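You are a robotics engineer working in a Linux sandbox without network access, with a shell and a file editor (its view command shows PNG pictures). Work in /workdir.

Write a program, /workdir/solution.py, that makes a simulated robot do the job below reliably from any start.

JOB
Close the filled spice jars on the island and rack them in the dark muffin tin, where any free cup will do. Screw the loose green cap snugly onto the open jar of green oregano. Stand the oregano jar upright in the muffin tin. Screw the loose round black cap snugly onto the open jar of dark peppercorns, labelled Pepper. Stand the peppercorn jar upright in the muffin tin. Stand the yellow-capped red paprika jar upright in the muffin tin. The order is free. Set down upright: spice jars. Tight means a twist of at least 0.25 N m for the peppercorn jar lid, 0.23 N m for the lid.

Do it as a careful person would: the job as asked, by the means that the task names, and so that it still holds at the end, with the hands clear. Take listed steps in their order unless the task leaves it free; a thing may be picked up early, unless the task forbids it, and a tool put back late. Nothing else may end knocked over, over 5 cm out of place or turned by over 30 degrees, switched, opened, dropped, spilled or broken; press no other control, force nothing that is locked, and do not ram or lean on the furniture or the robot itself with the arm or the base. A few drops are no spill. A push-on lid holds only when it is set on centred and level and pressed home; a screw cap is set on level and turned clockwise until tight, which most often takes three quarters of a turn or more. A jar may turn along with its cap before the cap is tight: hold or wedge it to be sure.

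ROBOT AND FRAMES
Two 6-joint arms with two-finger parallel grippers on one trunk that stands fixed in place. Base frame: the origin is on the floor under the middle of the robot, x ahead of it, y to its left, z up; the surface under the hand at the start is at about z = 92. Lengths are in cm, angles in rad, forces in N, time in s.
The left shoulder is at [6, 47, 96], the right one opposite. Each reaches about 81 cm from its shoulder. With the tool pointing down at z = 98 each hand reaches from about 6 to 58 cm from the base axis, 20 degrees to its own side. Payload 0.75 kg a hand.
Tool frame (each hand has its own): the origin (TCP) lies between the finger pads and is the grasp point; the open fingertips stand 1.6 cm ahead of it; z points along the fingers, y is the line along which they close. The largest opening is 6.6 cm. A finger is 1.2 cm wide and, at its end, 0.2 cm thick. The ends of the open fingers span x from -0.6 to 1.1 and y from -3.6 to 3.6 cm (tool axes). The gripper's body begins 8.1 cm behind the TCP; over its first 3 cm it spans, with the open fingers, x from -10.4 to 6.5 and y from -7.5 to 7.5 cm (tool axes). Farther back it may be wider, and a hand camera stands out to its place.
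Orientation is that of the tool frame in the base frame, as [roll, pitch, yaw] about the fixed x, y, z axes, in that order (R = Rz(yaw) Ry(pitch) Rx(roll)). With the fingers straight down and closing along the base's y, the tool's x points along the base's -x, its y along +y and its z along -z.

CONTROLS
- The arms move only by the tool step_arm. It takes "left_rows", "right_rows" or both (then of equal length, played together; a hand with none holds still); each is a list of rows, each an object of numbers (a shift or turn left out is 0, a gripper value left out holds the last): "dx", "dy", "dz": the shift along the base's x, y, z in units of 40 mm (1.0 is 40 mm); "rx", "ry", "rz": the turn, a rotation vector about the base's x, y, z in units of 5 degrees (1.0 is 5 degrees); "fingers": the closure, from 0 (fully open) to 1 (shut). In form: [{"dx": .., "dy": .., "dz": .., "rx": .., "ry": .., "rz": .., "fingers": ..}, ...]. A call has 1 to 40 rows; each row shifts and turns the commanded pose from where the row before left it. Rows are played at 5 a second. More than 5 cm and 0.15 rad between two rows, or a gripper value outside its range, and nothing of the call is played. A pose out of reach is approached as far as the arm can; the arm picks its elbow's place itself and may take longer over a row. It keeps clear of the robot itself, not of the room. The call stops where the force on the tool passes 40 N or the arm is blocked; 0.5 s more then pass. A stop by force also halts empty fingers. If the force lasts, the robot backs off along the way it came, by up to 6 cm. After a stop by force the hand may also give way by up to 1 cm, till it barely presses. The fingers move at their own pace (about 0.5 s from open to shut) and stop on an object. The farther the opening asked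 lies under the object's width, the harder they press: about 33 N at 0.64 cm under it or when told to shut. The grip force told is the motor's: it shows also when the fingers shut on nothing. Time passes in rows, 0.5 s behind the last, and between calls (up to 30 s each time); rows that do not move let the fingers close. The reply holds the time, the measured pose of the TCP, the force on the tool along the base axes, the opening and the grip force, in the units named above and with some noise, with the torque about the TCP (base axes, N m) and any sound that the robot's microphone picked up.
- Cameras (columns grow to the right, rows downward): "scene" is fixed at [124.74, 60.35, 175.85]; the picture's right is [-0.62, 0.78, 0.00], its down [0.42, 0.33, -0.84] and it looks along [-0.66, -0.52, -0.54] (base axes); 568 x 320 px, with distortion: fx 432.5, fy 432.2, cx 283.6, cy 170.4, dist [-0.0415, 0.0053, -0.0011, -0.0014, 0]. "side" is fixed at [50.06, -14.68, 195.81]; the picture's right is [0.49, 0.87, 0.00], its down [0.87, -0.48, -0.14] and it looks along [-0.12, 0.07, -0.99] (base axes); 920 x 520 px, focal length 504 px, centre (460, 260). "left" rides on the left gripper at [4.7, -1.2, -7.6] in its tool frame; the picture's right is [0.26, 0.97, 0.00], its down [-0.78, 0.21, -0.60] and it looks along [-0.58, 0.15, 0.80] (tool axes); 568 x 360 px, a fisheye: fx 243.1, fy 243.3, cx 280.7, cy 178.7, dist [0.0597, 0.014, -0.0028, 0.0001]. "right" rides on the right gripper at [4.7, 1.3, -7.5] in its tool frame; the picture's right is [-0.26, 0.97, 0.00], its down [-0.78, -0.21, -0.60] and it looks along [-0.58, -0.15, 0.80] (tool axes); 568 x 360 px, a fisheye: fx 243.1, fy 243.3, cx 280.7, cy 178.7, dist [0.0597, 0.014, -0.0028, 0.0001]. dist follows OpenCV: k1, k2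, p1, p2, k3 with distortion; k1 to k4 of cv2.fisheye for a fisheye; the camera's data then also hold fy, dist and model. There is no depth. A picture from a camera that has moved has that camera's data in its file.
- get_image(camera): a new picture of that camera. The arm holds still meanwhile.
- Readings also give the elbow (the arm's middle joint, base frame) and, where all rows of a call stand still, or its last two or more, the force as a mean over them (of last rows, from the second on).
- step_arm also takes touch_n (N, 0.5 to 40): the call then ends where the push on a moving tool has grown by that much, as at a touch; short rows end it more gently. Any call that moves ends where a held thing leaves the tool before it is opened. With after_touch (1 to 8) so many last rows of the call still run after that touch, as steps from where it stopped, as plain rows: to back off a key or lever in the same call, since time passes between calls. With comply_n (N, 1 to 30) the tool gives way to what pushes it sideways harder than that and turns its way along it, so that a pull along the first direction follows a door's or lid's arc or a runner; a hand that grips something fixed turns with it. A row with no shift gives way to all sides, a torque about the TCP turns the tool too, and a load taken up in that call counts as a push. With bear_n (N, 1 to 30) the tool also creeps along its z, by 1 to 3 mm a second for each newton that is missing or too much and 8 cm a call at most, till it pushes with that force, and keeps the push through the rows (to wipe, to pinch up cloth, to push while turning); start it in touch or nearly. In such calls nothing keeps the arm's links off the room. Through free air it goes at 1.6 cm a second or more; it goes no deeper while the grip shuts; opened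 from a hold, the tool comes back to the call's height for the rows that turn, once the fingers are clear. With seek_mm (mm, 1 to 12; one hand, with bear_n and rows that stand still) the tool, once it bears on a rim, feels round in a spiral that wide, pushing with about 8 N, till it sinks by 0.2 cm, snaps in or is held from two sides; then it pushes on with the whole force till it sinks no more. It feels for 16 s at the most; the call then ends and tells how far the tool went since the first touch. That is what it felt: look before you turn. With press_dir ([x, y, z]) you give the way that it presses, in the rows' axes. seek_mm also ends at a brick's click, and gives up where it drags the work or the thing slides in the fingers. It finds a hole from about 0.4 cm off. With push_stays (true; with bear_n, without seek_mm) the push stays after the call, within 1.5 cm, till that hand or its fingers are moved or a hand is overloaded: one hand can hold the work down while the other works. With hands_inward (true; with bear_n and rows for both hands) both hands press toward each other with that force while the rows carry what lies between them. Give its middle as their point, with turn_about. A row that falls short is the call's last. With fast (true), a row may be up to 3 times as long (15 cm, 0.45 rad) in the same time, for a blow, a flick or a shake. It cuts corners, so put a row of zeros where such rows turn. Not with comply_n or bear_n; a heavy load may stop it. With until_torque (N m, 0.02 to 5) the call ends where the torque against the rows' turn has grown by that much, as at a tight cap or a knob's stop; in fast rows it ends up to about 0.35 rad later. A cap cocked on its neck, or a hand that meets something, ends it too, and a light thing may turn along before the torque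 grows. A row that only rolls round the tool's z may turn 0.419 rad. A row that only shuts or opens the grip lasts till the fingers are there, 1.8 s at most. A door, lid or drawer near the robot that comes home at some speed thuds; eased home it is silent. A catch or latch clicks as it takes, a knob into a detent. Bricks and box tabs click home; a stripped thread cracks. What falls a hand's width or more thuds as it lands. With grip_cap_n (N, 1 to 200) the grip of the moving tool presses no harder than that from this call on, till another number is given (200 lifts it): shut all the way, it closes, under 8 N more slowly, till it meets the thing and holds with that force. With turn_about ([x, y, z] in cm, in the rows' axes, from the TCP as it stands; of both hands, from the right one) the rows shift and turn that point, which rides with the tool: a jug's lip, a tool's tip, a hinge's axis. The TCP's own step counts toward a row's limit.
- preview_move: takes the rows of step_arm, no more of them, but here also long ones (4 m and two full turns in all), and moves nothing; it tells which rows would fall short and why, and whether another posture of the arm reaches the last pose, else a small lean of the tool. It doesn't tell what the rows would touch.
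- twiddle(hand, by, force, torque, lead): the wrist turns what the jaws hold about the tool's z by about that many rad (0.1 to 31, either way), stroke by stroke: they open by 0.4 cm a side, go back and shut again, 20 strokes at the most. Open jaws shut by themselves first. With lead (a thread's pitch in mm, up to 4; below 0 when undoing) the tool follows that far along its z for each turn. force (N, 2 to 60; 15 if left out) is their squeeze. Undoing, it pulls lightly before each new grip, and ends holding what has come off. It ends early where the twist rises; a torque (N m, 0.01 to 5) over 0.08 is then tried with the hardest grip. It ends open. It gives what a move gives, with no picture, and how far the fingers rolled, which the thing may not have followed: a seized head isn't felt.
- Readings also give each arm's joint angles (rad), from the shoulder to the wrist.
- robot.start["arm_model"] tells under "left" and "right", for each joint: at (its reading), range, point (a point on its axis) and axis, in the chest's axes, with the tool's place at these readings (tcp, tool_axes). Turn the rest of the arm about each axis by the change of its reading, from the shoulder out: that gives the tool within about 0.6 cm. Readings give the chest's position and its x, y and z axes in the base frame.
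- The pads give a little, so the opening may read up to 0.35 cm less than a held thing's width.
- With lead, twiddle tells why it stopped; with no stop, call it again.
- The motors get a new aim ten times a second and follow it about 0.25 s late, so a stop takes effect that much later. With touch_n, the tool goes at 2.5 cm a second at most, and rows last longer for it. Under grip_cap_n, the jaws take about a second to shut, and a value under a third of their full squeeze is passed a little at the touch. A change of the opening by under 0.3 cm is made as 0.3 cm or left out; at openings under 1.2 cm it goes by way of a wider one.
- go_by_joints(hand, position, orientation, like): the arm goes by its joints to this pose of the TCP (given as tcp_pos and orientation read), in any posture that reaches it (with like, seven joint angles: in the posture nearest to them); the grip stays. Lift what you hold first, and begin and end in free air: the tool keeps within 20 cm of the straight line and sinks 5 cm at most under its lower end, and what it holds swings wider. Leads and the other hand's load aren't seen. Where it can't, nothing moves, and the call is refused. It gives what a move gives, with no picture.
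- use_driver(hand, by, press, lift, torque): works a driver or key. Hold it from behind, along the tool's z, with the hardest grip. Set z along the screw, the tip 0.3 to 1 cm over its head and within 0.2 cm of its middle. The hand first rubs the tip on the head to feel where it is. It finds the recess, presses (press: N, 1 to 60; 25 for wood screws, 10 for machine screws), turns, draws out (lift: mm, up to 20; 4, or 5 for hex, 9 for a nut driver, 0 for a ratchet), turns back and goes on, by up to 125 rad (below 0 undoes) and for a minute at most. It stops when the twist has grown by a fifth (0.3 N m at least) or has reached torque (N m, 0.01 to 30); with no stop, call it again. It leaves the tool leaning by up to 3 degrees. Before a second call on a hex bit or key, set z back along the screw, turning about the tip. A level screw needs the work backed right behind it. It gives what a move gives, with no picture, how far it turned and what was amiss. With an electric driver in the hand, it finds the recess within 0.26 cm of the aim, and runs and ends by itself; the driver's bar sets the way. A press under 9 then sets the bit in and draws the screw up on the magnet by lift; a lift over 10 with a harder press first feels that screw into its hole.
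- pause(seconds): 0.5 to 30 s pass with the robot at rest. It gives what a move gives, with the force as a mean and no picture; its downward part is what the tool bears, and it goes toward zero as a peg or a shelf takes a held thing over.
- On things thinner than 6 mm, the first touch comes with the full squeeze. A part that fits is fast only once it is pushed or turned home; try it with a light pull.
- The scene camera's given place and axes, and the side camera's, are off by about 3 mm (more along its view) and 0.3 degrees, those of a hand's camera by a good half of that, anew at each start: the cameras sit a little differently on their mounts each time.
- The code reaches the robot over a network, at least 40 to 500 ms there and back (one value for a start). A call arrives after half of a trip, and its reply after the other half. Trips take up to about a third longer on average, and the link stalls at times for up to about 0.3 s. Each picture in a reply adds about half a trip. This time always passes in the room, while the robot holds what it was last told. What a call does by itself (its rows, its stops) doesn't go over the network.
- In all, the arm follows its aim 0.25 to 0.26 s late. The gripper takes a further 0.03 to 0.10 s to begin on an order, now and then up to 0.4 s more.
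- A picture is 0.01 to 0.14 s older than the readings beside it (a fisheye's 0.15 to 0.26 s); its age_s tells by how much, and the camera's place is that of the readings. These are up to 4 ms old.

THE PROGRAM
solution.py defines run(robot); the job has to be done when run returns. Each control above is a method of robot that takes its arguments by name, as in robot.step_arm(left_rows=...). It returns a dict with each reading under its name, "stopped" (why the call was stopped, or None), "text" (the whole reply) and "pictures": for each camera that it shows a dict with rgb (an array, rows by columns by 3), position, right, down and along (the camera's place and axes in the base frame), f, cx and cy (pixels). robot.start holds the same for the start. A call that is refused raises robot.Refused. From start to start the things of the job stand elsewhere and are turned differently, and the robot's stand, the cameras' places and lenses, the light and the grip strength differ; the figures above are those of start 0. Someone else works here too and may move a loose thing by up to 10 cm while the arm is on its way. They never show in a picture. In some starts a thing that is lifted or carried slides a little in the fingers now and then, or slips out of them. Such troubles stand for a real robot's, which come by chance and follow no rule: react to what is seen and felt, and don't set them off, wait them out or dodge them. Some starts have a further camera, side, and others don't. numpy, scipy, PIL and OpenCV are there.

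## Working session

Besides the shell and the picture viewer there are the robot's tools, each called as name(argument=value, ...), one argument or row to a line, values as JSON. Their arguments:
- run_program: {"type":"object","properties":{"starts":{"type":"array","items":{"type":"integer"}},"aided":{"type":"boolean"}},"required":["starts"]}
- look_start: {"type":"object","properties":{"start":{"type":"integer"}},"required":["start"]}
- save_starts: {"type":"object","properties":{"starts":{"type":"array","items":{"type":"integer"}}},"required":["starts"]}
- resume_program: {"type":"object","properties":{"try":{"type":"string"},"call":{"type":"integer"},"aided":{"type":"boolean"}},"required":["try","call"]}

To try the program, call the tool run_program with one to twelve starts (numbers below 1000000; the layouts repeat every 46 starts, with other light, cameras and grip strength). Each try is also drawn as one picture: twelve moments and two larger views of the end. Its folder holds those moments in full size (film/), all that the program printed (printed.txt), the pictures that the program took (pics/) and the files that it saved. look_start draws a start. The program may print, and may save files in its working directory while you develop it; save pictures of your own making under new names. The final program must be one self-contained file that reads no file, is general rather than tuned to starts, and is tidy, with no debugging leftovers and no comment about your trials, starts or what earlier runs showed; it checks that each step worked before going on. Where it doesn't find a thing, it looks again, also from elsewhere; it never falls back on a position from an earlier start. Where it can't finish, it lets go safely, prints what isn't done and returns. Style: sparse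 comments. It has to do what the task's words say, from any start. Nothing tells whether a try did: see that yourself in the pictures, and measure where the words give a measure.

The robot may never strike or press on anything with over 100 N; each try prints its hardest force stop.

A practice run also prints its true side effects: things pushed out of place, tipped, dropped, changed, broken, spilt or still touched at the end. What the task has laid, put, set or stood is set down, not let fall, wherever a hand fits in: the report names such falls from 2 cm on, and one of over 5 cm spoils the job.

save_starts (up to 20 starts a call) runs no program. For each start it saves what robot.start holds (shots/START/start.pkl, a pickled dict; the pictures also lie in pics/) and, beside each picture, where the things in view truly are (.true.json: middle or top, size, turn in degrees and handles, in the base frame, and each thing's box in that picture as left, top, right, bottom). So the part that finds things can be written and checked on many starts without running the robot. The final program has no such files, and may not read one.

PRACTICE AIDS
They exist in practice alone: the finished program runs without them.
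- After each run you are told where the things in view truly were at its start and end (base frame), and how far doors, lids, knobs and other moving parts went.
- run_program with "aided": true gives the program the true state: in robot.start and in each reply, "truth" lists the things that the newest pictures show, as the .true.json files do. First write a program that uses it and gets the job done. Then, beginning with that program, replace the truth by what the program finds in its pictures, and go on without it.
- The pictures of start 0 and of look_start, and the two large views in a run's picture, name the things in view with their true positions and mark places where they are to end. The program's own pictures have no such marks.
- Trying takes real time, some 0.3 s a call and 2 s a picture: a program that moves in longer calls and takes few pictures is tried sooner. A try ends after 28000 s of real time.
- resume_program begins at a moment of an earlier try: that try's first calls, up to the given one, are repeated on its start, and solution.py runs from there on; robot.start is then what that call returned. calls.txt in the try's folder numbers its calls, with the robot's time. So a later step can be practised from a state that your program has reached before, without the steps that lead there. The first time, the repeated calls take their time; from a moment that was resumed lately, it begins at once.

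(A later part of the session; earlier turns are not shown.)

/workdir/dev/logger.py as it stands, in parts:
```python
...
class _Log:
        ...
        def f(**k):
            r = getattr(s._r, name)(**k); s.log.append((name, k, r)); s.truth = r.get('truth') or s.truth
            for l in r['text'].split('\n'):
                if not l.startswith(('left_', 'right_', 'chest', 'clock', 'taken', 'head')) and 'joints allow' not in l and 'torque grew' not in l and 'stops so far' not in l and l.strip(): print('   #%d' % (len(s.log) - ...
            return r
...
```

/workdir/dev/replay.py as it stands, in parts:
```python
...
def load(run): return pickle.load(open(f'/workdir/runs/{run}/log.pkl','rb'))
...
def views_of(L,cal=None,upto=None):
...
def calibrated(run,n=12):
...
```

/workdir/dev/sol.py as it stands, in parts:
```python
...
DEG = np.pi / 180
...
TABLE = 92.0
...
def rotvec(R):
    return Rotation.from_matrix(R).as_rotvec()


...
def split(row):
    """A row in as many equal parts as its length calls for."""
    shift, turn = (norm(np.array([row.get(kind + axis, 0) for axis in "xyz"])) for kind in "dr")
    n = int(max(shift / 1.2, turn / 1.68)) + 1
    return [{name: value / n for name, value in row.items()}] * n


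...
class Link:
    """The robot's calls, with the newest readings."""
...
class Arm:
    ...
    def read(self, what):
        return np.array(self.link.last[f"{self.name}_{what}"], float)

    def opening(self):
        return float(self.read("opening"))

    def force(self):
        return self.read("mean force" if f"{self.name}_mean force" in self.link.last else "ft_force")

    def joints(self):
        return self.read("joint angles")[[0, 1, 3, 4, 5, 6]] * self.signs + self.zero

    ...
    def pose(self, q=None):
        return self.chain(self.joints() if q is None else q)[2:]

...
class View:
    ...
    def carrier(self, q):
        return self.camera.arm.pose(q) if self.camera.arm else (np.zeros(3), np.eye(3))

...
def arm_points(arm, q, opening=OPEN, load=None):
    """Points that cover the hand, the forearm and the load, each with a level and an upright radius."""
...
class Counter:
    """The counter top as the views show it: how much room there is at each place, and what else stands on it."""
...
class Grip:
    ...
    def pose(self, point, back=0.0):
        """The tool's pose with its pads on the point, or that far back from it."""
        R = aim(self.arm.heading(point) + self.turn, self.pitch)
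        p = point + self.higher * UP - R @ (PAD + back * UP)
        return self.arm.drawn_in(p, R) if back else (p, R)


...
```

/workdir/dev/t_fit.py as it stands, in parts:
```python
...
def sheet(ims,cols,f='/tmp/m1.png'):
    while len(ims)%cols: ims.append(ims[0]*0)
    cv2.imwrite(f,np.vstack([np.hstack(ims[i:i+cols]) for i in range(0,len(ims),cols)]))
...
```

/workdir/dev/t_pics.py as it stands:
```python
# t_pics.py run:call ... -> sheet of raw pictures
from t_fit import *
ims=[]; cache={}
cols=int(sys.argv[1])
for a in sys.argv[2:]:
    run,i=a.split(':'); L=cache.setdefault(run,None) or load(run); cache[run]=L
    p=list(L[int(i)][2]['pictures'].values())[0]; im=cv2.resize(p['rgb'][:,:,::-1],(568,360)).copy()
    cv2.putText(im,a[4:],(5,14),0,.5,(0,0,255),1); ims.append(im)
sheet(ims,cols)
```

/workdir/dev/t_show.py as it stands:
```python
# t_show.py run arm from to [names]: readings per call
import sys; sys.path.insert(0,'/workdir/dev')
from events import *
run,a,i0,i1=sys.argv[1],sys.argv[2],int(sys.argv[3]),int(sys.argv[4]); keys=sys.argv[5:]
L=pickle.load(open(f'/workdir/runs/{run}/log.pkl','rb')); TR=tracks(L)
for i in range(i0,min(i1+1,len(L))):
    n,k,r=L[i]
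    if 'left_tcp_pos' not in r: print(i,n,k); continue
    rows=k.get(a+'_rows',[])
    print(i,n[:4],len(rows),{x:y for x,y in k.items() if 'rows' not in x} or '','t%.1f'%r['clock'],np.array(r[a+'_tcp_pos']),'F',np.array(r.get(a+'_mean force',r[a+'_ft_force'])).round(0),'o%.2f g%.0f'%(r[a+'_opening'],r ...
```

```bash
cd /workdir/dev; cat > /tmp/a.py <<'EOF'
import sys; sys.path.insert(0,'/workdir/dev')
from t_fit import *
L,tin,arms,cams,V=calibrated('025_start9')
for i in (131,137,146,149,159,218,221,397,400):
    v=V[i]; a=v.camera.arm; a.link.last=v.state; p,R=a.pose(a.joints()-a.zero)
    print(i,v.mount[0],rotvec(v.mount[1])/DEG,(a.read('tcp_pos')-p),a.read('joint angles'))
ims=[cv2.resize(V[i].rgb[60:240,190:370,::-1],None,fx=3,fy=3,interpolation=cv2.INTER_CUBIC) for i in (146,149,218,221)]
sheet(ims,2)
EOF
rm -f /tmp/m1.png; python /tmp/a.py
```

```text
131 [ 4.82 -1.29 -7.41] [-31.07 -24.08  72.43] [-0.05 -0.02  0.01] [ 1.    0.54  0.    0.7   0.    1.94 -0.36]
137 [ 4.81 -1.27 -7.42] [-31.25 -24.07  72.42] [ 0.   -0.05  0.03] [ 1.    0.75  0.    0.73 -0.    1.69 -0.37]
146 [ 4.87 -1.2  -7.45] [-31.25 -24.03  72.47] [0.05 0.03 0.05] [ 1.    0.77  0.    0.72 -0.    1.69 -0.37]
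149 [ 4.61 -1.3  -7.43] [-31.17 -23.95  72.46] [0.02 0.01 0.05] [ 0.74  0.4   0.    0.96 -0.01  1.88  2.49]
159 [ 4.59 -1.32 -7.36] [-31.29 -23.98  72.41] [ 0.03  0.05 -0.02] [0.74 0.34 0.   1.03 0.   1.8  2.49]
218 [ 4.8  -1.18 -7.43] [-31.2  -24.08  72.48] [-0.01 -0.02  0.04] [ 0.65  0.24  0.    1.61 -0.    1.33 -0.02]
221 [ 4.63 -1.27 -7.39] [-31.15 -24.03  72.49] [ 0.03 -0.01  0.03] [ 0.75  0.39  0.    0.95 -0.03  1.89  2.49]
397 [ 4.68  1.29 -7.65] [-25.57 -33.49 100.78] [-0.01  0.   -0.02] [ 0.88  0.33  0.    1.47 -0.03  1.33  0.71]
400 [ 4.77  1.24 -7.66] [-25.73 -33.4  101.01] [ 0.02 -0.03  0.04] [ 0.8   0.55  0.    0.6  -0.03  2.02 -2.45]
```

View /tmp/m1.png

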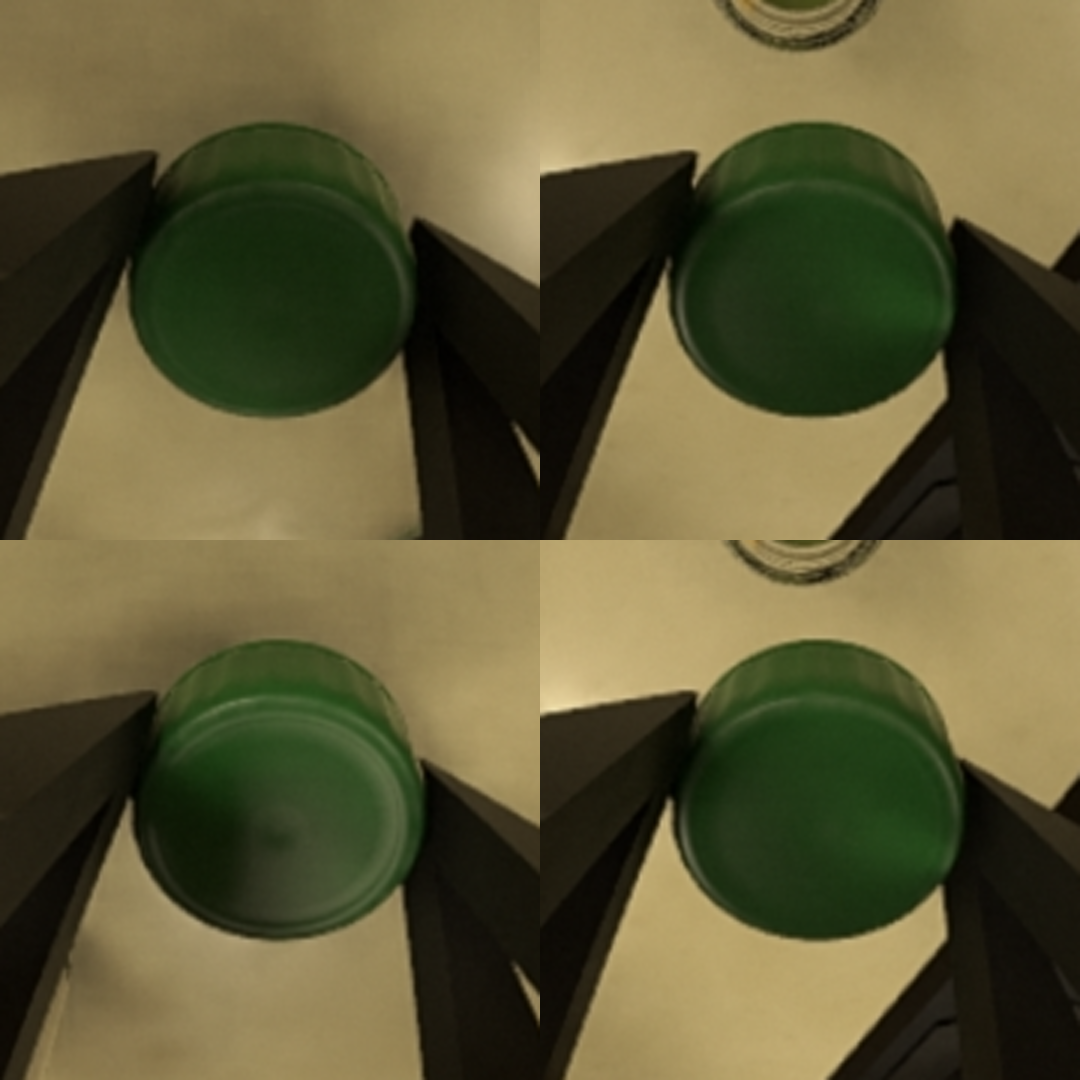

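```bash
cd /workdir/dev; cat > /tmp/a.py <<'EOF'
import sys; sys.path.insert(0,'/workdir/dev')
from t_fit import *
for run in sys.argv[1:]:
  L=load(run); arms,cams,V=views_of(L)
  for name in arms:
    A=[];b=[];A2=[];b2=[];M0=None
    for i,v in V.items():
        if v.name!=name: continue
        p,R=v.carrier(v.joints)
        A.append(np.c_[np.eye(3),R.T]); b.append(v.mount[0]); M0=v.mount[1] if M0 is None else M0
        b2.append(rotvec(v.mount[1]@M0.T)/DEG)
    A=np.vstack(A); b=np.hstack(b); b2=np.hstack(b2)
    x=np.linalg.lstsq(A,b,rcond=None)[0]; y=np.linalg.lstsq(A,b2,rcond=None)[0]
    print(run[4:],name[0],x,'rms %.3f raw %.3f'%((A@x-b).std(),(b.reshape(-1,3)-b.reshape(-1,3).mean(0)).std()),'rot',y[3:],'rms %.3f raw %.3f'%((A@y-b2).std(),(b2.reshape(-1,3)-b2.reshape(-1,3).mean(0)).std()))
EOF
python /tmp/a.py 025_start9 025_start2 025_start7 025_start17 025_start18 025_start10; cat src/4_tin.py | sed -n '/^def calibrate/,/^def refit/p'
```

```text
start9 l [ 4.74 -1.26 -7.5   0.01  0.11 -0.09] rms 0.029 raw 0.061 rot [-0.06  0.02 -0.07] rms 0.046 raw 0.057
start9 r [ 4.73  1.26 -7.53  0.06  0.05  0.11] rms 0.028 raw 0.042 rot [-0.05  0.   -0.04] rms 0.049 raw 0.051
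start2 l [ 4.71 -1.25 -7.52 -0.07  0.08 -0.12] rms 0.032 raw 0.057 rot [-0.03  0.    0.01] rms 0.055 raw 0.056
start2 r [ 4.73  1.26 -7.54  0.02  0.05  0.05] rms 0.026 raw 0.037 rot [0.06 0.03 0.01] rms 0.042 raw 0.047
start7 l [ 4.72 -1.25 -7.53  0.08  0.09 -0.11] rms 0.033 raw 0.062 rot [-0.04 -0.13  0.02] rms 0.057 raw 0.074
start7 r [ 4.72  1.25 -7.54  0.08  0.04  0.07] rms 0.035 raw 0.046 rot [-0.   -0.14  0.05] rms 0.073 raw 0.082
start17 l [ 4.7  -1.25 -7.54  0.    0.08 -0.1 ] rms 0.030 raw 0.052 rot [-0.04 -0.17 -0.01] rms 0.052 raw 0.079
start17 r [ 4.69  1.28 -7.52  0.05  0.01  0.08] rms 0.029 raw 0.039 rot [-0.07 -0.16 -0.03] rms 0.046 raw 0.073
start18 l [ 4.72 -1.25 -7.53 -0.09  0.03 -0.11] rms 0.025 raw 0.044 rot [0.03 0.04 0.04] rms 0.053 raw 0.055
start18 r [ 4.71  1.24 -7.54 -0.04  0.04  0.04] rms 0.031 raw 0.038 rot [0.04 0.07 0.02] rms 0.048 raw 0.058
start10 l [ 4.72 -1.26 -7.51 -0.03  0.07 -0.08] rms 0.029 raw 0.043 rot [0.04 0.01 0.07] rms 0.055 raw 0.057
start10 r [ 4.71  1.26 -7.54  0.01  0.05  0.04] rms 0.029 raw 0.036 rot [0.04 0.03 0.06] rms 0.046 raw 0.050
def calibrate(matches, tin):
    """Fits the cameras' errors and the tin's place to the tin's edges. Returns the tin and each view's misfit."""
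    cameras = list(dict.fromkeys(view.camera for view, _ in matches))

    def unpack(x):
        errors = {camera: part * camera.spread for camera, part in zip(cameras, x[3:].reshape(-1, 12))}
        return Tin(tin.x + x[0], tin.y + x[1], tin.yaw + x[2] * DEG), errors

    def gaps(x):
        moved, errors = unpack(x)
        points = moved.edges()[0]
        return [((view.project(points[good], *view.placed(errors[view.camera])) - found) * normal).sum(1)
                for view, (good, found, normal) in matches]

    def cost(x, scale):
        gap = np.concatenate(gaps(x)) / scale
        return np.r_[scale * np.sign(gap) * np.sqrt(np.log1p(gap * gap)), x[:3] / 2, 1.5 * x[3:]]

    x = np.zeros(3 + 12 * len(cameras))
    for scale in (8, 1.5, .4):
        x = least_squares(cost, x, args=(scale,), ftol=1e-4).x
    fitted, errors = unpack(x)
    for camera in cameras:
        camera.errors = errors[camera]
        if camera.arm:
            camera.arm.zero = camera.errors[:6]
    return fitted, [float(np.median(abs(gap))) for gap in gaps(x)]
```

```bash
cd /workdir; p(){ echo "== $1"; awk -F'[# ]' -v a=$2 -v b=$3 '$2>=a && $2<=b' runs/$1/details.txt | cut -c1-150; }; p 025_start7 250 276; p 025_start9 459 492;  p 025_start13 175 226; p 025_start19 310 343; rm -f /tmp/m1.png; python dev/t_pics.py 3 025_start7:255 025_start7:339 025_start9:468 025_start13:182 025_start13:208 025_start19:316
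```

```text
== 025_start7
#252 spot ore 0.38 [46.92 17.93]
#252 spot gre 0.65 [42.52 23.86]
#252 spot pep 0.34 [36.25 10.23]
#252 spot bla 0.60 [40.44  3.7 ]
#275 spot ore 0.42 [46.9  18.03]
#275 spot gre 0.62 [42.52 23.86]
#275 spot pep 0.31 [36.12  9.95]
#275 spot bla 0.56 [40.44  3.7 ]
== 025_start9
#462 loc pep d23 shift 0.35 err [-0.51 -0.25]
#465 loc pep d17 shift 0.14 err [-0.61 -0.35]
#468 loc pep d16 shift 2.26 err [1.21 0.98]
#488 spot pep 0.41 [ 42.09 -16.07]
#491 loc pep d23 shift 0.22 err [-0.53 -0.25]
== 025_start13
#205 spot ore 0.29 [30.14 17.33]
#205 spot gre 0.65 [29.57 10.83]
#205 spot pep 0.40 [ 33.77 -11.59]
#205 spot bla 0.07 [ 78.74 -43.15]
#225 spot ore 0.29 [30.22 17.43]
#225 spot gre 0.54 [29.55 10.83]
#225 spot pep 0.27 [86.5  29.09]
#225 spot bla 0.22 [ 33.32 -12.25]
== 025_start19
#339 spot pep 0.31 [35.   -9.94]
#339 spot bla 0.06 [85.09 35.3 ]
#342 loc pep d23 shift 0.61 err [0.18 0.18]
```

View /tmp/m1.png

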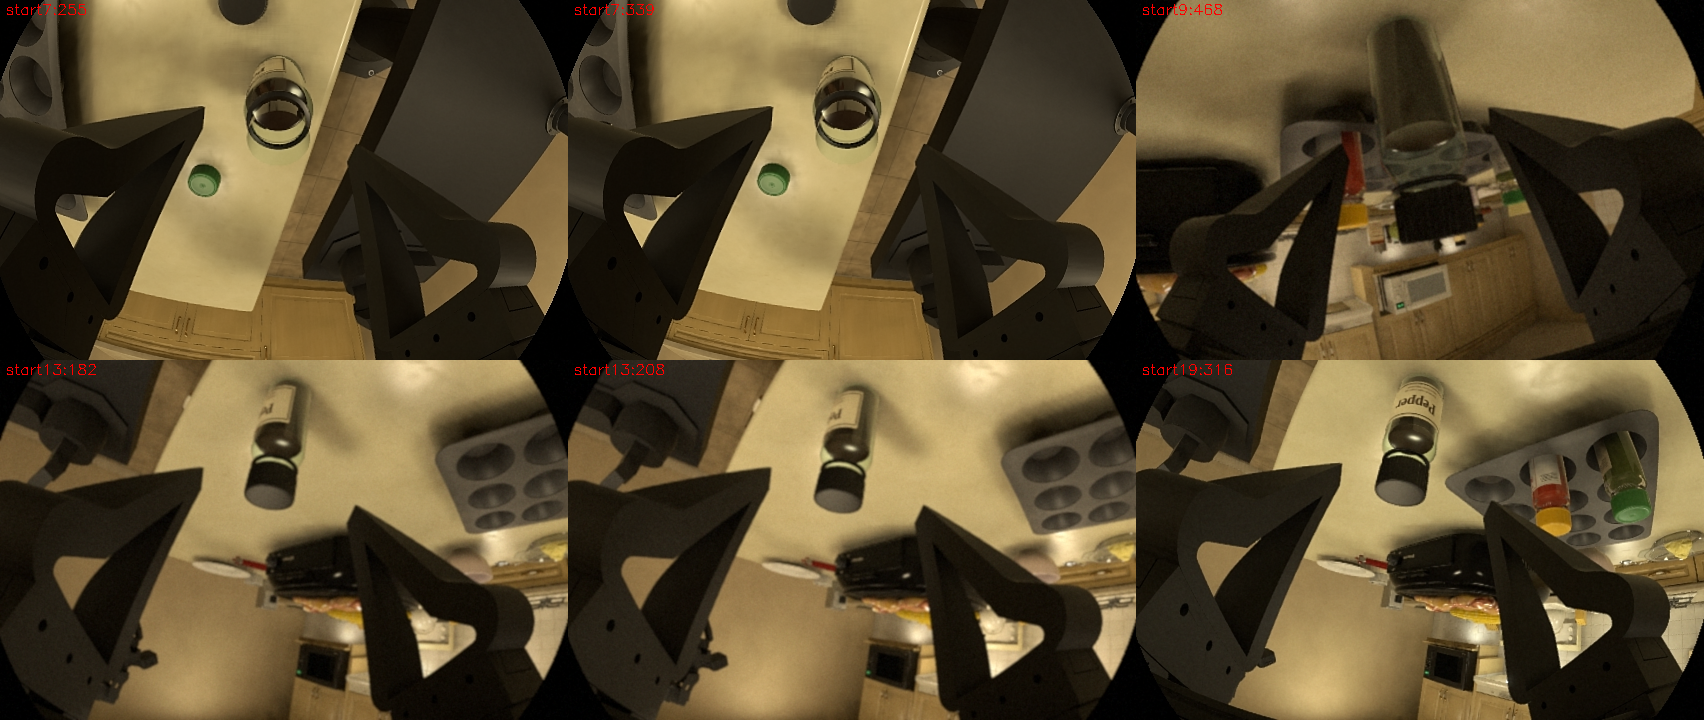

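```bash
cd /workdir; grep stands runs/02[45]*/details.txt | awk '$3=="pep" || $5<0.5' | cut -c10-140; python dev/t_show.py 025_start16 left 139 181 spijar14 lid3 | cut -c1-190 | grep -v get_image | tail -32;  python dev/t_show.py 025_start16 right 160 181 | cut -c1-190 | grep -v get_image | tail -16; rm -f /tmp/m1.png; python dev/t_pics.py 3 025_start7:757 025_start13:475 025_start16:$(grep -n "" /dev/null; python - <<'EOF'
import pickle
L=pickle.load(open('runs/025_start16/log.pkl','rb')); print(max(i for i in range(177) if L[i][0]=='get_image'))
EOF
)
```

```text
start1/details.txt:#407 stands pep True 0.52 [-0.15  0.04] ([58.3, 28.5, 98.5], 0)
start6/details.txt:#443 stands pep True 0.66 [0.02 0.  ] ([53.7, -16.0, 98.5], 0)
start10/details.txt:#267 stands pep True 0.58 [0.33 0.36] ([58.7, -1.4, 98.5], 0)
start11/details.txt:#418 stands pep True 0.64 [-0.09 -0.02] ([54.2, -10.4, 98.6], 0)
start13/details.txt:#475 stands pep False 0.46 [1.89 2.29] ([52.0, 1.5, 98.5], 0)
start13/details.txt:#502 stands pep True 0.53 [-0.32  0.24] ([52.0, 1.5, 98.5], 0)
start14/details.txt:#482 stands pep True 0.45 [ 0.03 -0.13] ([59.3, 16.8, 98.6], 0)
start15/details.txt:#484 stands pep True 0.69 [0.15 0.19] ([57.9, 4.1, 98.5], 0)
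start16/details.txt:#442 stands pep True 0.43 [-0.32  0.35] ([53.7, 1.1, 98.5], 0)
start17/details.txt:#314 stands pep True 0.46 [ 0.15 -0.02] ([61.0, 20.2, 98.5], 0)
start18/details.txt:#466 stands pep True 0.53 [-0.13 -0.02] ([54.0, 47.7, 98.6], 0)
start19/details.txt:#436 stands pep True 0.55 [ 0.02 -0.04] ([51.0, -13.4, 98.6], 0)
start7/details.txt:#757 stands pep False 0.21 [-1.25  1.29] ([64.5, 28.8, 98.5], 0)
start7/details.txt:#790 stands pep True 0.68 [-0.22  0.  ] ([64.5, 28.8, 98.5], 0)
start9/details.txt:#545 stands pep True 0.64 [-0.23 -0.16] ([53.6, -1.4, 98.5], 0)
149 step 0  t227.2 [ 27.7  57.2 117. ] F [ 4.  2. -0.] o6.60 g0 spijar [39.  15.7 97. ] t0
150 step 0  t228.0 [ 27.7  57.2 117. ] F [ 4.  1. -0.] o6.60 g0 spijar [39.  15.7 97. ] t0
151 step 0  t228.7 [ 27.7  57.2 117. ] F [ 4.  1. -0.] o6.60 g0 spijar [39.  15.7 97. ] t0
152 step 0  t229.5 [ 27.7  57.2 117. ] F [ 3.  2. -1.] o6.60 g0 spijar [39.  15.7 97. ] t0
153 step 0  t230.2 [ 27.7  57.2 117. ] F [ 4.  1. -2.] o6.60 g0 spijar [39.  15.7 97. ] t0
154 step 0  t230.9 [ 27.7  57.2 117. ] F [ 4.  2. -0.] o6.60 g0 spijar [39.  15.7 97. ] t0
155 step 0  t232.1 [ 27.6  57.2 117. ] F [ 4.  1. -0.] o6.60 g0 spijar [39.1 15.6 97.1] t1
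156 step 0  t233.1 [ 27.6  57.2 117. ] F [ 3.  1. -0.] o6.60 g0 spijar [39.1 15.6 97.1] t1
157 step 19  t237.4 [ 39.2  16.9 107.8] F [-16.  15. -12.] o6.60 g0 spijar [39.2 15.6 97.1] t1
158 paus 0 {'seconds': 0.5} t238.5 [ 39.2  16.8 107.8] F [-17.  17. -13.] o6.60 g0 spijar [39.2 15.6 97.1] t1
160 step 7  t240.5 [ 39.5  16.4 104.5] F [ 19. -16.   9.] o6.60 g0 spijar [39.2 15.6 97.2] t1
161 step 1  t241.3 [ 39.3  16.4 104.7] F [ -4.   1. -10.] o6.60 g0 spijar [39.2 15.6 97.2] t1
162 step 2  t242.2 [ 39.4  16.5 102.9] F [ 16. -16.   9.] o6.60 g0 spijar [39.2 15.6 97.2] t1
163 step 1  t243.0 [ 39.5  16.6 102.7] F [ 9. -6. 13.] o6.60 g0 spijar [39.1 15.6 97. ] t0
164 step 1  t243.7 [ 39.4  16.6 102.7] F [-12.  14.  -2.] o6.56 g0 spijar [39.1 15.6 97. ] t0
165 step 1  t244.5 [ 39.4  16.6 102.6] F [-11.  16.  -1.] o6.56 g0 spijar [39.1 15.6 97. ] t0
166 step 1  t245.2 [ 39.4  16.6 102.6] F [ 6.  2. 16.] o6.56 g0 spijar [39.1 15.6 97. ] t0
167 step 1  t246.0 [ 39.5  16.5 102.6] F [ 4.  5. 14.] o6.53 g0 spijar [39.1 15.6 97. ] t0
168 step 1  t246.7 [ 39.5  16.5 102.6] F [-1. 10. 12.] o6.49 g0 spijar [39.1 15.6 97. ] t0
169 step 2  t247.9 [ 39.3  16.2 102. ] F [ 6.  1. 13.] o3.71 g33 spijar [38.9 15.6 97. ] t0
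170 step 18 {'bear_n': 3, 'until_torque': 0.3} t252.2 [ 39.1  16.2 102. ] F [-5. 11.  6.] o3.71 g33 spijar [39.1 15.6 97. ] t1
171 step 2  t253.2 [ 39.1  16.2 101.9] F [ 3. -0. -4.] o3.71 g33 spijar [39.2 15.6 97. ] t1
172 step 2  t254.3 [ 38.9  16.  102. ] F [ 6. -5. -1.] o5.92 g0 spijar [39.3 15.5 97.1] t1
173 step 13  t257.7 [ 39.8  17.3 102.8] F [-14.  21. -12.] o5.92 g0 spijar [41.2 14.5 97.4] t2
174 step 1  t258.4 [ 40.2  17.2 102.8] F [ 9.  8. 12.] o5.85 g0 spijar [41.7 14.2 97.4] t2
175 step 1  t259.2 [ 40.2  17.  102.3] F [15. 10. 14.] o5.81 g0 spijar [41.8 14.  97. ] t1
176 step 1  t259.9 [ 40.1  16.9 102.3] F [-2. 29. -3.] o5.81 g0 spijar [41.9 13.9 97. ] t1
177 step 1  t260.9 [ 39.6  16.4 102.4] F [ 5. -5.  3.] o5.92 g0 spijar [41.9 13.9 97.1] t2
178 step 1  t261.6 [ 39.7  16.4 102.4] F [ 4. -2.  5.] o5.92 g0 spijar [41.9 13.9 97.1] t2
179 step 1  t262.4 [ 39.7  16.5 102.3] F [ 14. -10.  13.] o5.95 g1 spijar [41.9 13.9 97.1] t2
180 step 2  t263.7 [ 39.9  16.8 102.4] F [11. -4. 11.] o0.00 g26 spijar [42.1 13.8 97.1] t4
181 step 2  t264.7 [ 39.9  16.8 102.4] F [10. -7.  2.] o0.00 g25 spijar [42.1 13.8 97.1] t4
166 step 0  t245.2 [37.8 16.6 99. ] F [-3. -3.  0.] o3.91 g33
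167 step 0  t246.0 [37.8 16.6 99. ] F [-3. -6.  0.] o3.91 g33
168 step 0  t246.7 [37.8 16.6 99. ] F [-4. -5. -0.] o3.91 g34
169 step 0  t247.9 [37.7 16.6 98.9] F [-3. -4. -0.] o3.91 g33
170 step 0 {'bear_n': 3, 'until_torque': 0.3} t252.2 [37.9 16.5 99. ] F [-1. -5.  0.] o3.91 g32
171 step 0  t253.2 [37.9 16.5 99. ] F [-0. -3.  1.] o3.91 g33
172 step 0  t254.3 [38.1 16.4 99. ] F [-1. -3.  0.] o3.91 g33
173 step 0  t257.7 [40.  15.5 99.4] F [ 7. -2. -2.] o3.91 g32
174 step 0  t258.4 [40.5 15.2 99.3] F [ 8. -7. -4.] o3.91 g32
175 step 0  t259.2 [40.6 15.  99. ] F [  4. -15.  -5.] o3.91 g33
176 step 0  t259.9 [40.7 15.  99. ] F [  4. -15.  -3.] o3.91 g33
177 step 0  t260.9 [40.7 14.9 99. ] F [-1. -2.  0.] o3.91 g33
178 step 0  t261.6 [40.7 14.9 99. ] F [-1. -1. -0.] o3.91 g33
179 step 0  t262.4 [40.7 14.9 99. ] F [-1. -2. -0.] o3.91 g32
180 step 0  t263.7 [40.9 14.8 99.1] F [-1. -3.  0.] o3.91 g33
181 step 0  t264.7 [40.9 14.8 99.1] F [ 0. -3.  0.] o3.91 g32
```

View /tmp/m1.png

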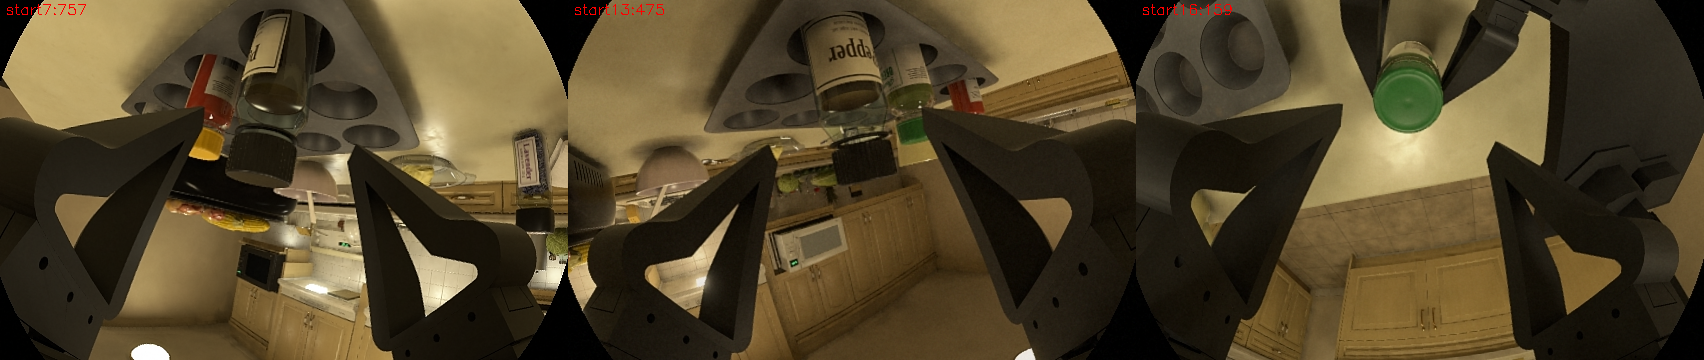

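```bash
cd /workdir/dev; cat > t_twist.py <<'EOF'
from t_fit import *
for run in sys.argv[1:]:
    L=load(run); cal,t=pickle.load(open(f'/workdir/runs/{run}/cal.pkl','rb'))
    class R_: start=L[0][2]
    link=Link(R_); arms={n:Arm(link,n) for n in ('left','right')}
    for n in arms: arms[n].zero=cal[n][:6]
    last=None; tr=None
    for i,(n,k,r) in enumerate(L):
        if k.get('until_torque')==.3:
            name='left' if 'left_rows' in k else 'right'; a=arms[name]; h=arms['right' if name=='left' else 'left']
            link.last=L[i-2][2]; (p,R),(ph,Rh)=a.pose(),h.pose()
            P=arm_points(a,a.joints(),a.opening())[:52,:3]; loc=(P-ph)@Rh
            d=1.6-loc[:,2]; over=-loc[:,0]-(.15+.25*d); inside=(d>0)&(abs(loc[:,1])<h.opening()/2+.6+.46*d)
            if not last or i-last>14: print('\n%s %d %s hold z %.2f(read %.2f) p%.0f'%(run[9:],i,name[0],ph[2]-TABLE,h.read('tcp_pos')[2]-TABLE,np.arcsin(-Rh[2,2])/DEG),end='')
            print(' | z %.2f(%.2f) gap %.2f F%.0f o%.2f'%(p[2]-TABLE,a.read('tcp_pos')[2]-TABLE,over[inside].min(),a.force()[2],a.opening()),end=''); last=i
EOF
python t_twist.py $(cd ../runs; ls -d 024_* 025_*) | cut -c1-200
```

```text
1 181 l hold z 6.25(read 6.22) p10 | z 10.40(10.48) gap 0.58 F5 o6.57 | z 10.49(10.55) gap 0.66 F5 o5.97
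1 337 l hold z 7.29(read 7.18) p10 | z 12.95(12.97) gap 2.10 F9 o6.61 | z 12.76(12.78) gap 1.92 F8 o5.93
6 192 l hold z 6.62(read 6.88) p10 | z 10.72(10.87) gap 0.53 F3 o6.55 | z 10.45(10.53) gap 0.44 F-5 o5.92 | z 10.49(10.59) gap 0.46 F-1 o5.92
6 369 r hold z 6.98(read 6.74) p10 | z 12.88(12.83) gap 2.15 F-9 o6.58 | z 12.77(12.79) gap 2.05 F6 o5.94 | z 12.74(12.71) gap 2.03 F6 o5.97
10 184 r hold z 7.34(read 7.12) p10 | z 12.89(13.03) gap 2.07 F3 o6.55 | z 12.85(13.00) gap 2.31 F6 o5.90
10 449 l hold z 6.55(read 6.93) p10 | z 10.79(10.68) gap 0.51 F7 o6.57 | z 10.54(10.43) gap 0.37 F18 o5.92
10 480 l hold z 6.46(read 6.91) p11 | z 10.51(10.38) gap 0.44 F-5 o5.90
11 187 l hold z 6.41(read 5.87) p10 | z 10.49(10.32) gap 0.34 F11 o6.61 | z 10.38(10.16) gap 0.24 F6 o5.91
11 348 r hold z 7.08(read 7.14) p10 | z 12.82(12.78) gap 2.06 F8 o6.55 | z 12.80(12.76) gap 2.14 F-9 o5.91
13 277 l hold z 6.52(read 6.10) p10 | z 10.73(10.55) gap 0.61 F5 o6.58 | z 10.55(10.35) gap 0.58 F5 o5.93 | z 10.45(10.28) gap 0.58 F14 o5.80
13 405 r hold z 7.12(read 5.98) p10 | z 12.92(13.00) gap 2.02 F-2 o6.60 | z 12.76(12.86) gap 1.93 F7 o5.95
14 231 l hold z 6.47(read 5.57) p10 | z 10.57(10.47) gap 0.44 F6 o6.59 | z 10.25(10.13) gap 0.29 F4 o5.97 | z 10.31(10.19) gap 0.35 F1 o5.91
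14 412 l hold z 7.27(read 6.43) p10 | z 12.85(12.74) gap 1.87 F-8 o6.59 | z 12.76(12.61) gap 1.85 F6 o5.89
15 226 l hold z 6.63(read 6.73) p10 | z 10.45(10.46) gap 0.20 F2 o6.61 | z 10.59(10.46) gap 0.41 F-1 o5.93
15 251 l hold z 6.46(read 6.53) p11 | z 10.37(10.28) gap 0.31 F5 o5.93
15 411 l hold z 7.07(read 7.08) p10 | z 12.90(12.91) gap 2.17 F4 o6.57 | z 12.67(12.61) gap 2.16 F-8 o5.97
16 170 l hold z 6.61(read 6.95) p10 | z 10.78(10.61) gap 0.57 F12 o6.49
16 266 r hold z 7.11(read 5.98) p10 | z 12.98(12.92) gap 2.03 F6 o6.56 | z 12.86(12.83) gap 1.94 F6 o5.92
16 498 l hold z 6.41(read 6.74) p10 | z 10.66(10.49) gap 0.74 F4 o6.49 | z 10.42(10.38) gap 0.61 F2 o5.92 | z 10.55(10.43) gap 0.64 F20 o5.88
17 248 l hold z 7.07(read 5.75) p10 | z 13.00(12.82) gap 2.15 F7 o6.60 | z 12.84(12.69) gap 2.17 F-9 o5.95
17 405 l hold z 6.88(read 5.68) p10 | z 10.76(10.58) gap 0.28 F7 o6.60 | z 10.52(10.32) gap 0.31 F7 o5.98
18 198 l hold z 6.61(read 5.44) p10 | z 10.65(10.62) gap 0.13 F11 o6.59 | z 10.59(10.65) gap 0.13 F11 o5.89 | z 10.28(10.24) gap -0.08 F16 o5.97
18 387 l hold z 7.61(read 6.45) p10 | z 13.01(13.05) gap 1.53 F6 o6.59 | z 12.60(12.61) gap 1.23 F6 o5.93
19 182 l hold z 6.43(read 5.93) p10 | z 10.47(10.67) gap 0.45 F5 o6.60 | z 10.46(10.62) gap 0.44 F7 o5.97
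19 362 r hold z 7.27(read 7.62) p10 | z 12.85(12.83) gap 1.92 F-3 o6.58 | z 12.64(12.65) gap 1.58 F-1 o5.97 | z 12.67(12.71) gap 1.74 F8 o5.95
2 227 l hold z 6.41(read 6.93) p11 | z 10.62(10.17) gap 0.35 F-4 o6.58 | z 10.59(10.22) gap 0.28 F6 o5.95
7 455 r hold z 6.53(read 6.16) p10 | z 10.65(10.70) gap 0.46 F6 o6.60 | z 10.41(10.43) gap 0.31 F4 o5.91 | z 10.20(10.23) gap 0.01 F6 o5.94
7 670 l hold z 7.37(read 6.79) p9 | z 12.84(12.79) gap 1.82 F7 o6.57 | z 12.89(12.89) gap 1.82 F-4 o5.97 | z 12.65(12.59) gap 1.67 F7 o5.91
9 265 l hold z 6.56(read 7.32) p10 | z 10.65(10.39) gap 0.50 F4 o6.58 | z 10.42(10.06) gap 0.45 F-3 o5.88 | z 10.41(10.10) gap 0.33 F16 o5.90
9 438 r hold z 6.90(read 6.04) p10 | z 12.92(12.99) gap 2.21 F-10 o6.58 | z 12.77(12.81) gap 2.12 F10 o5.95
```

```bash
cd /workdir/dev; cat > /tmp/a.py <<'EOF'
import sys; sys.path.insert(0,'/workdir/dev')
from replay import *
for run in sorted(glob.glob('/workdir/runs/02[45]*')):
    L=pickle.load(open(run+'/log.pkl','rb')); n0=0
    for i,(n,k,r) in enumerate(L):
        for l in r['text'].split('\n'):
            if 'out of reach' in l and 'joints allow' not in l and n0<2:
                a='left' if 'left_rows' in k else 'right'; n0+=1
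                print(run[-8:],i,len(k[a+'_rows']),l[:5],l[50:260],np.array(r[a+'_tcp_pos']),np.array(r[a+'_joint angles']))
EOF
python /tmp/a.py; python t_show.py 025_start16 left 278 285 | cut -c1-150;  python t_show.py 025_start16 right 278 285 | cut -c1-150; python t_show.py 025_start16 left 341 346 | cut -c1-150
```

```text
_start10 491 32 right arm can: row 7 (row 7: the arm can't take that pose from this posture; short by 2.8 cm and 0.07 rad) [ 39.8   -5.52 108.81] [ 0.89  0.02  0.    1.9  -0.11  0.    0.13]
_start15 436 2 right arm can: row 1 (row 1: the arm can't take that pose from this posture; short by 2.1 cm and 0.017 rad) [ 33.86   5.32 101.88] [ 1.08  0.28  0.    1.73  0.12 -0.   -0.2 ]
_start16 284 38 left  rm can: row 4 (row 4: the arm can't take that pose from this posture; short by 1.8 cm and 0.035 rad) [ 37.36 -10.15 107.4 ] [ 1.07  0.4   0.    1.46  0.14 -0.01 -0.18]
_start16 324 4 right arm can: row 4 (row 4: the arm would meet the other arm; short by 0.3 cm and 0.0 rad) [ 51.55  -2.69 104.77] [ 0.86  0.44  0.    1.27 -0.53  0.57  0.64]
_start17 108 3 left  rm can: row 3 (row 3: the arm can't take that pose from this posture; short by 0.9 cm and 0.035 rad) [59.53 11.4  98.97] [ 0.58  0.47  0.    1.55 -0.3  -0.04  0.2 ]
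5_start2 247 36 right arm can: row 4 (row 4: the arm can't take that pose from this posture; short by 0.9 cm and 0.017 rad) [ 39.6   12.36 107.91] [ 1.06  0.5   0.    1.31  0.15 -0.01 -0.08]
5_start7 162 32 right arm can: row 1 (row 1: the arm can't take that pose from this posture; short by 2.3 cm and 0.035 rad) [ 31.43   4.05 101.71] [ 1.11  0.22  0.    1.81 -0.73  0.    0.67]
5_start7 187 32 right arm can: row 2 (row 2: joint 4 at its end (1 is at the shoulder); short by 1.1 cm and 0.035 rad) [ 31.41   3.81 104.53] [ 1.1   0.17  0.    1.76  0.1   0.11 -0.16]
278 step 0  t423.6 [ 37.4 -20.5  98. ] F [ 3. -5.  0.] o4.39 g33
279 step 0  t425.5 [ 37.4 -20.5  98. ] F [ 2. -4.  1.] o4.39 g33
280 step 0  t429.5 [ 37.4 -20.5  98. ] F [ 2. -3.  1.] o4.39 g33
281 step 2  t430.4 [ 37.3 -20.5  98. ] F [-3.  7. -2.] o4.39 g33
282 step 2  t432.0 [ 37.4 -20.5  98. ] F [ 1. -0.  1.] o6.60 g0
283 step 7  t434.0 [ 34.3 -13.3 100.4] F [  9. -20.  -4.] o6.60 g0
284 step 38  t435.4 [ 37.4 -10.2 107.4] F [ 11. -18.  -0.] o6.60 g0
285 step 0  t439.5 [ 37.4 -10.1 107.3] F [ 11. -15.  -1.] o6.60 g0
278 step 2  t423.6 [ 36.3 -20.4 104.9] F [ 2.  3. -1.] o6.60 g0
279 step 7  t425.5 [ 36.2 -20.4 112.2] F [-11. -13. -12.] o6.60 g0
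280 step 17  t429.5 [ 29.2 -58.1 116.5] F [ 1.  1. -9.] o6.60 g0
281 step 0  t430.4 [ 29.1 -58.1 116.6] F [ 1.  0. -8.] o6.60 g0
282 step 0  t432.0 [ 29.1 -58.1 116.7] F [ 2.  0. -8.] o6.60 g0
283 step 0  t434.0 [ 29.1 -58.1 116.7] F [ 2.  1. -6.] o6.60 g0
284 step 0  t435.4 [ 29.1 -58.1 116.8] F [ 3.  0. -3.] o6.60 g0
285 step 16  t439.5 [ 29.9 -25.7 110.7] F [ 2.  0. -8.] o6.60 g0
341 step 0  t485.7 [ 37.4  -9.8 108. ] F [ 2. -2. -1.] o6.60 g0
342 get_image {'camera': 'right'}
343 step 30  t487.8 [ 39.3  -3.2 107.4] F [-11.  15.  -2.] o6.60 g0
344 step 2  t488.7 [ 38.9  -3.4 107.3] F [-4.  5. -8.] o6.56 g0
345 step 2  t490.1 [ 38.7  -3.5 107.3] F [ 0. -1.  0.] o6.56 g0
346 step 7  t492.0 [ 35.8   1.9 112. ] F [ 11. -15.   3.] o6.60 g0
```

```bash
cd /workdir/dev; cat > /tmp/a.py <<'EOF'
import sys; sys.path.insert(0,'/workdir/dev')
from replay import *
import re,collections
C=collections.Counter()
for run in sorted(glob.glob('/workdir/runs/02[45]*')):
    L=pickle.load(open(run+'/log.pkl','rb'))
    for i,(n,k,r) in enumerate(L):
        for l in r['text'].split('\n'):
            if not l.startswith(('left_', 'right_', 'chest', 'clock', 'taken')): C[re.sub(r'left|right','L',re.sub(r'[-\d.]+','#',l))[:230]+str(bool(r.get('stopped')))]+=1
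for l,c in C.most_common(14): print(c,l)
L=load('025_start16'); print(list(L[284][2].keys())); print(L[284][2]['text'][:400])
EOF
python /tmp/a.py
```

```text
4222 L joints allow a turn about the tool's z of: [#, #]False
295 stops so far: #, the hardest at # NFalse
31 L joints allow a turn about the tool's z of: [#, #]True
29 stopped in row # (L hand): the torque grew by the amount asked; the commanded pose is now the measured oneTrue
11 L hand out of reach, approached as far as the arm can: row # (row #: the arm would meet the other arm; short by # cm and # rad)False
6 L hand out of reach, approached as far as the arm can: row # (row #: the arm can't take that pose from this posture; short by # cm and # rad)False
4 stops so far: #, the hardest at # NTrue
2 stopped in row # (L hand): the force on the tool passed its limit at # N (the readings are from after the stop) (hand on the other arm); the commanded pose is now the measured oneTrue
1 L hand out of reach, approached as far as the arm can: row # (row #: joint # at its end (# is at the shoulder); short by # cm and # rad)False
['stopped', 'text', 'clock', 'left_tcp_pos', 'left_orientation', 'left_ft_force', 'left_moment', 'left_opening', 'left_gripper_force', 'left_joint angles', 'left_elbow', 'left hand out of reach, approached as far as the arm can', 'right_tcp_pos', 'right_orientation', 'right_ft_force', 'right_moment', 'right_opening', 'right_gripper_force', 'right_joint angles', 'right_elbow', "left joints allow a turn about the tool's z of", 'chest position', 'chest axes', 'stops so far', 'truth', 'pictures']
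clock: 435.4
left_tcp_pos: [37.36, -10.15, 107.4]
left_orientation: [3.019, 1.291, 1.946]
left_ft_force: [11.3, -18.5, -0.1]
left_moment: [-0.07, -0.05, -0.02]
left_opening: 6.6
left_gripper_force: 0.1
left_joint angles: [1.07, 0.401, 0.0, 1.456, 0.141, -0.009, -0.176]
left_elbow: [14.3, 31.89, 121.3]
left hand out of reach, approached as far as the arm can: row 4 (row 4: the arm can't take that p
```

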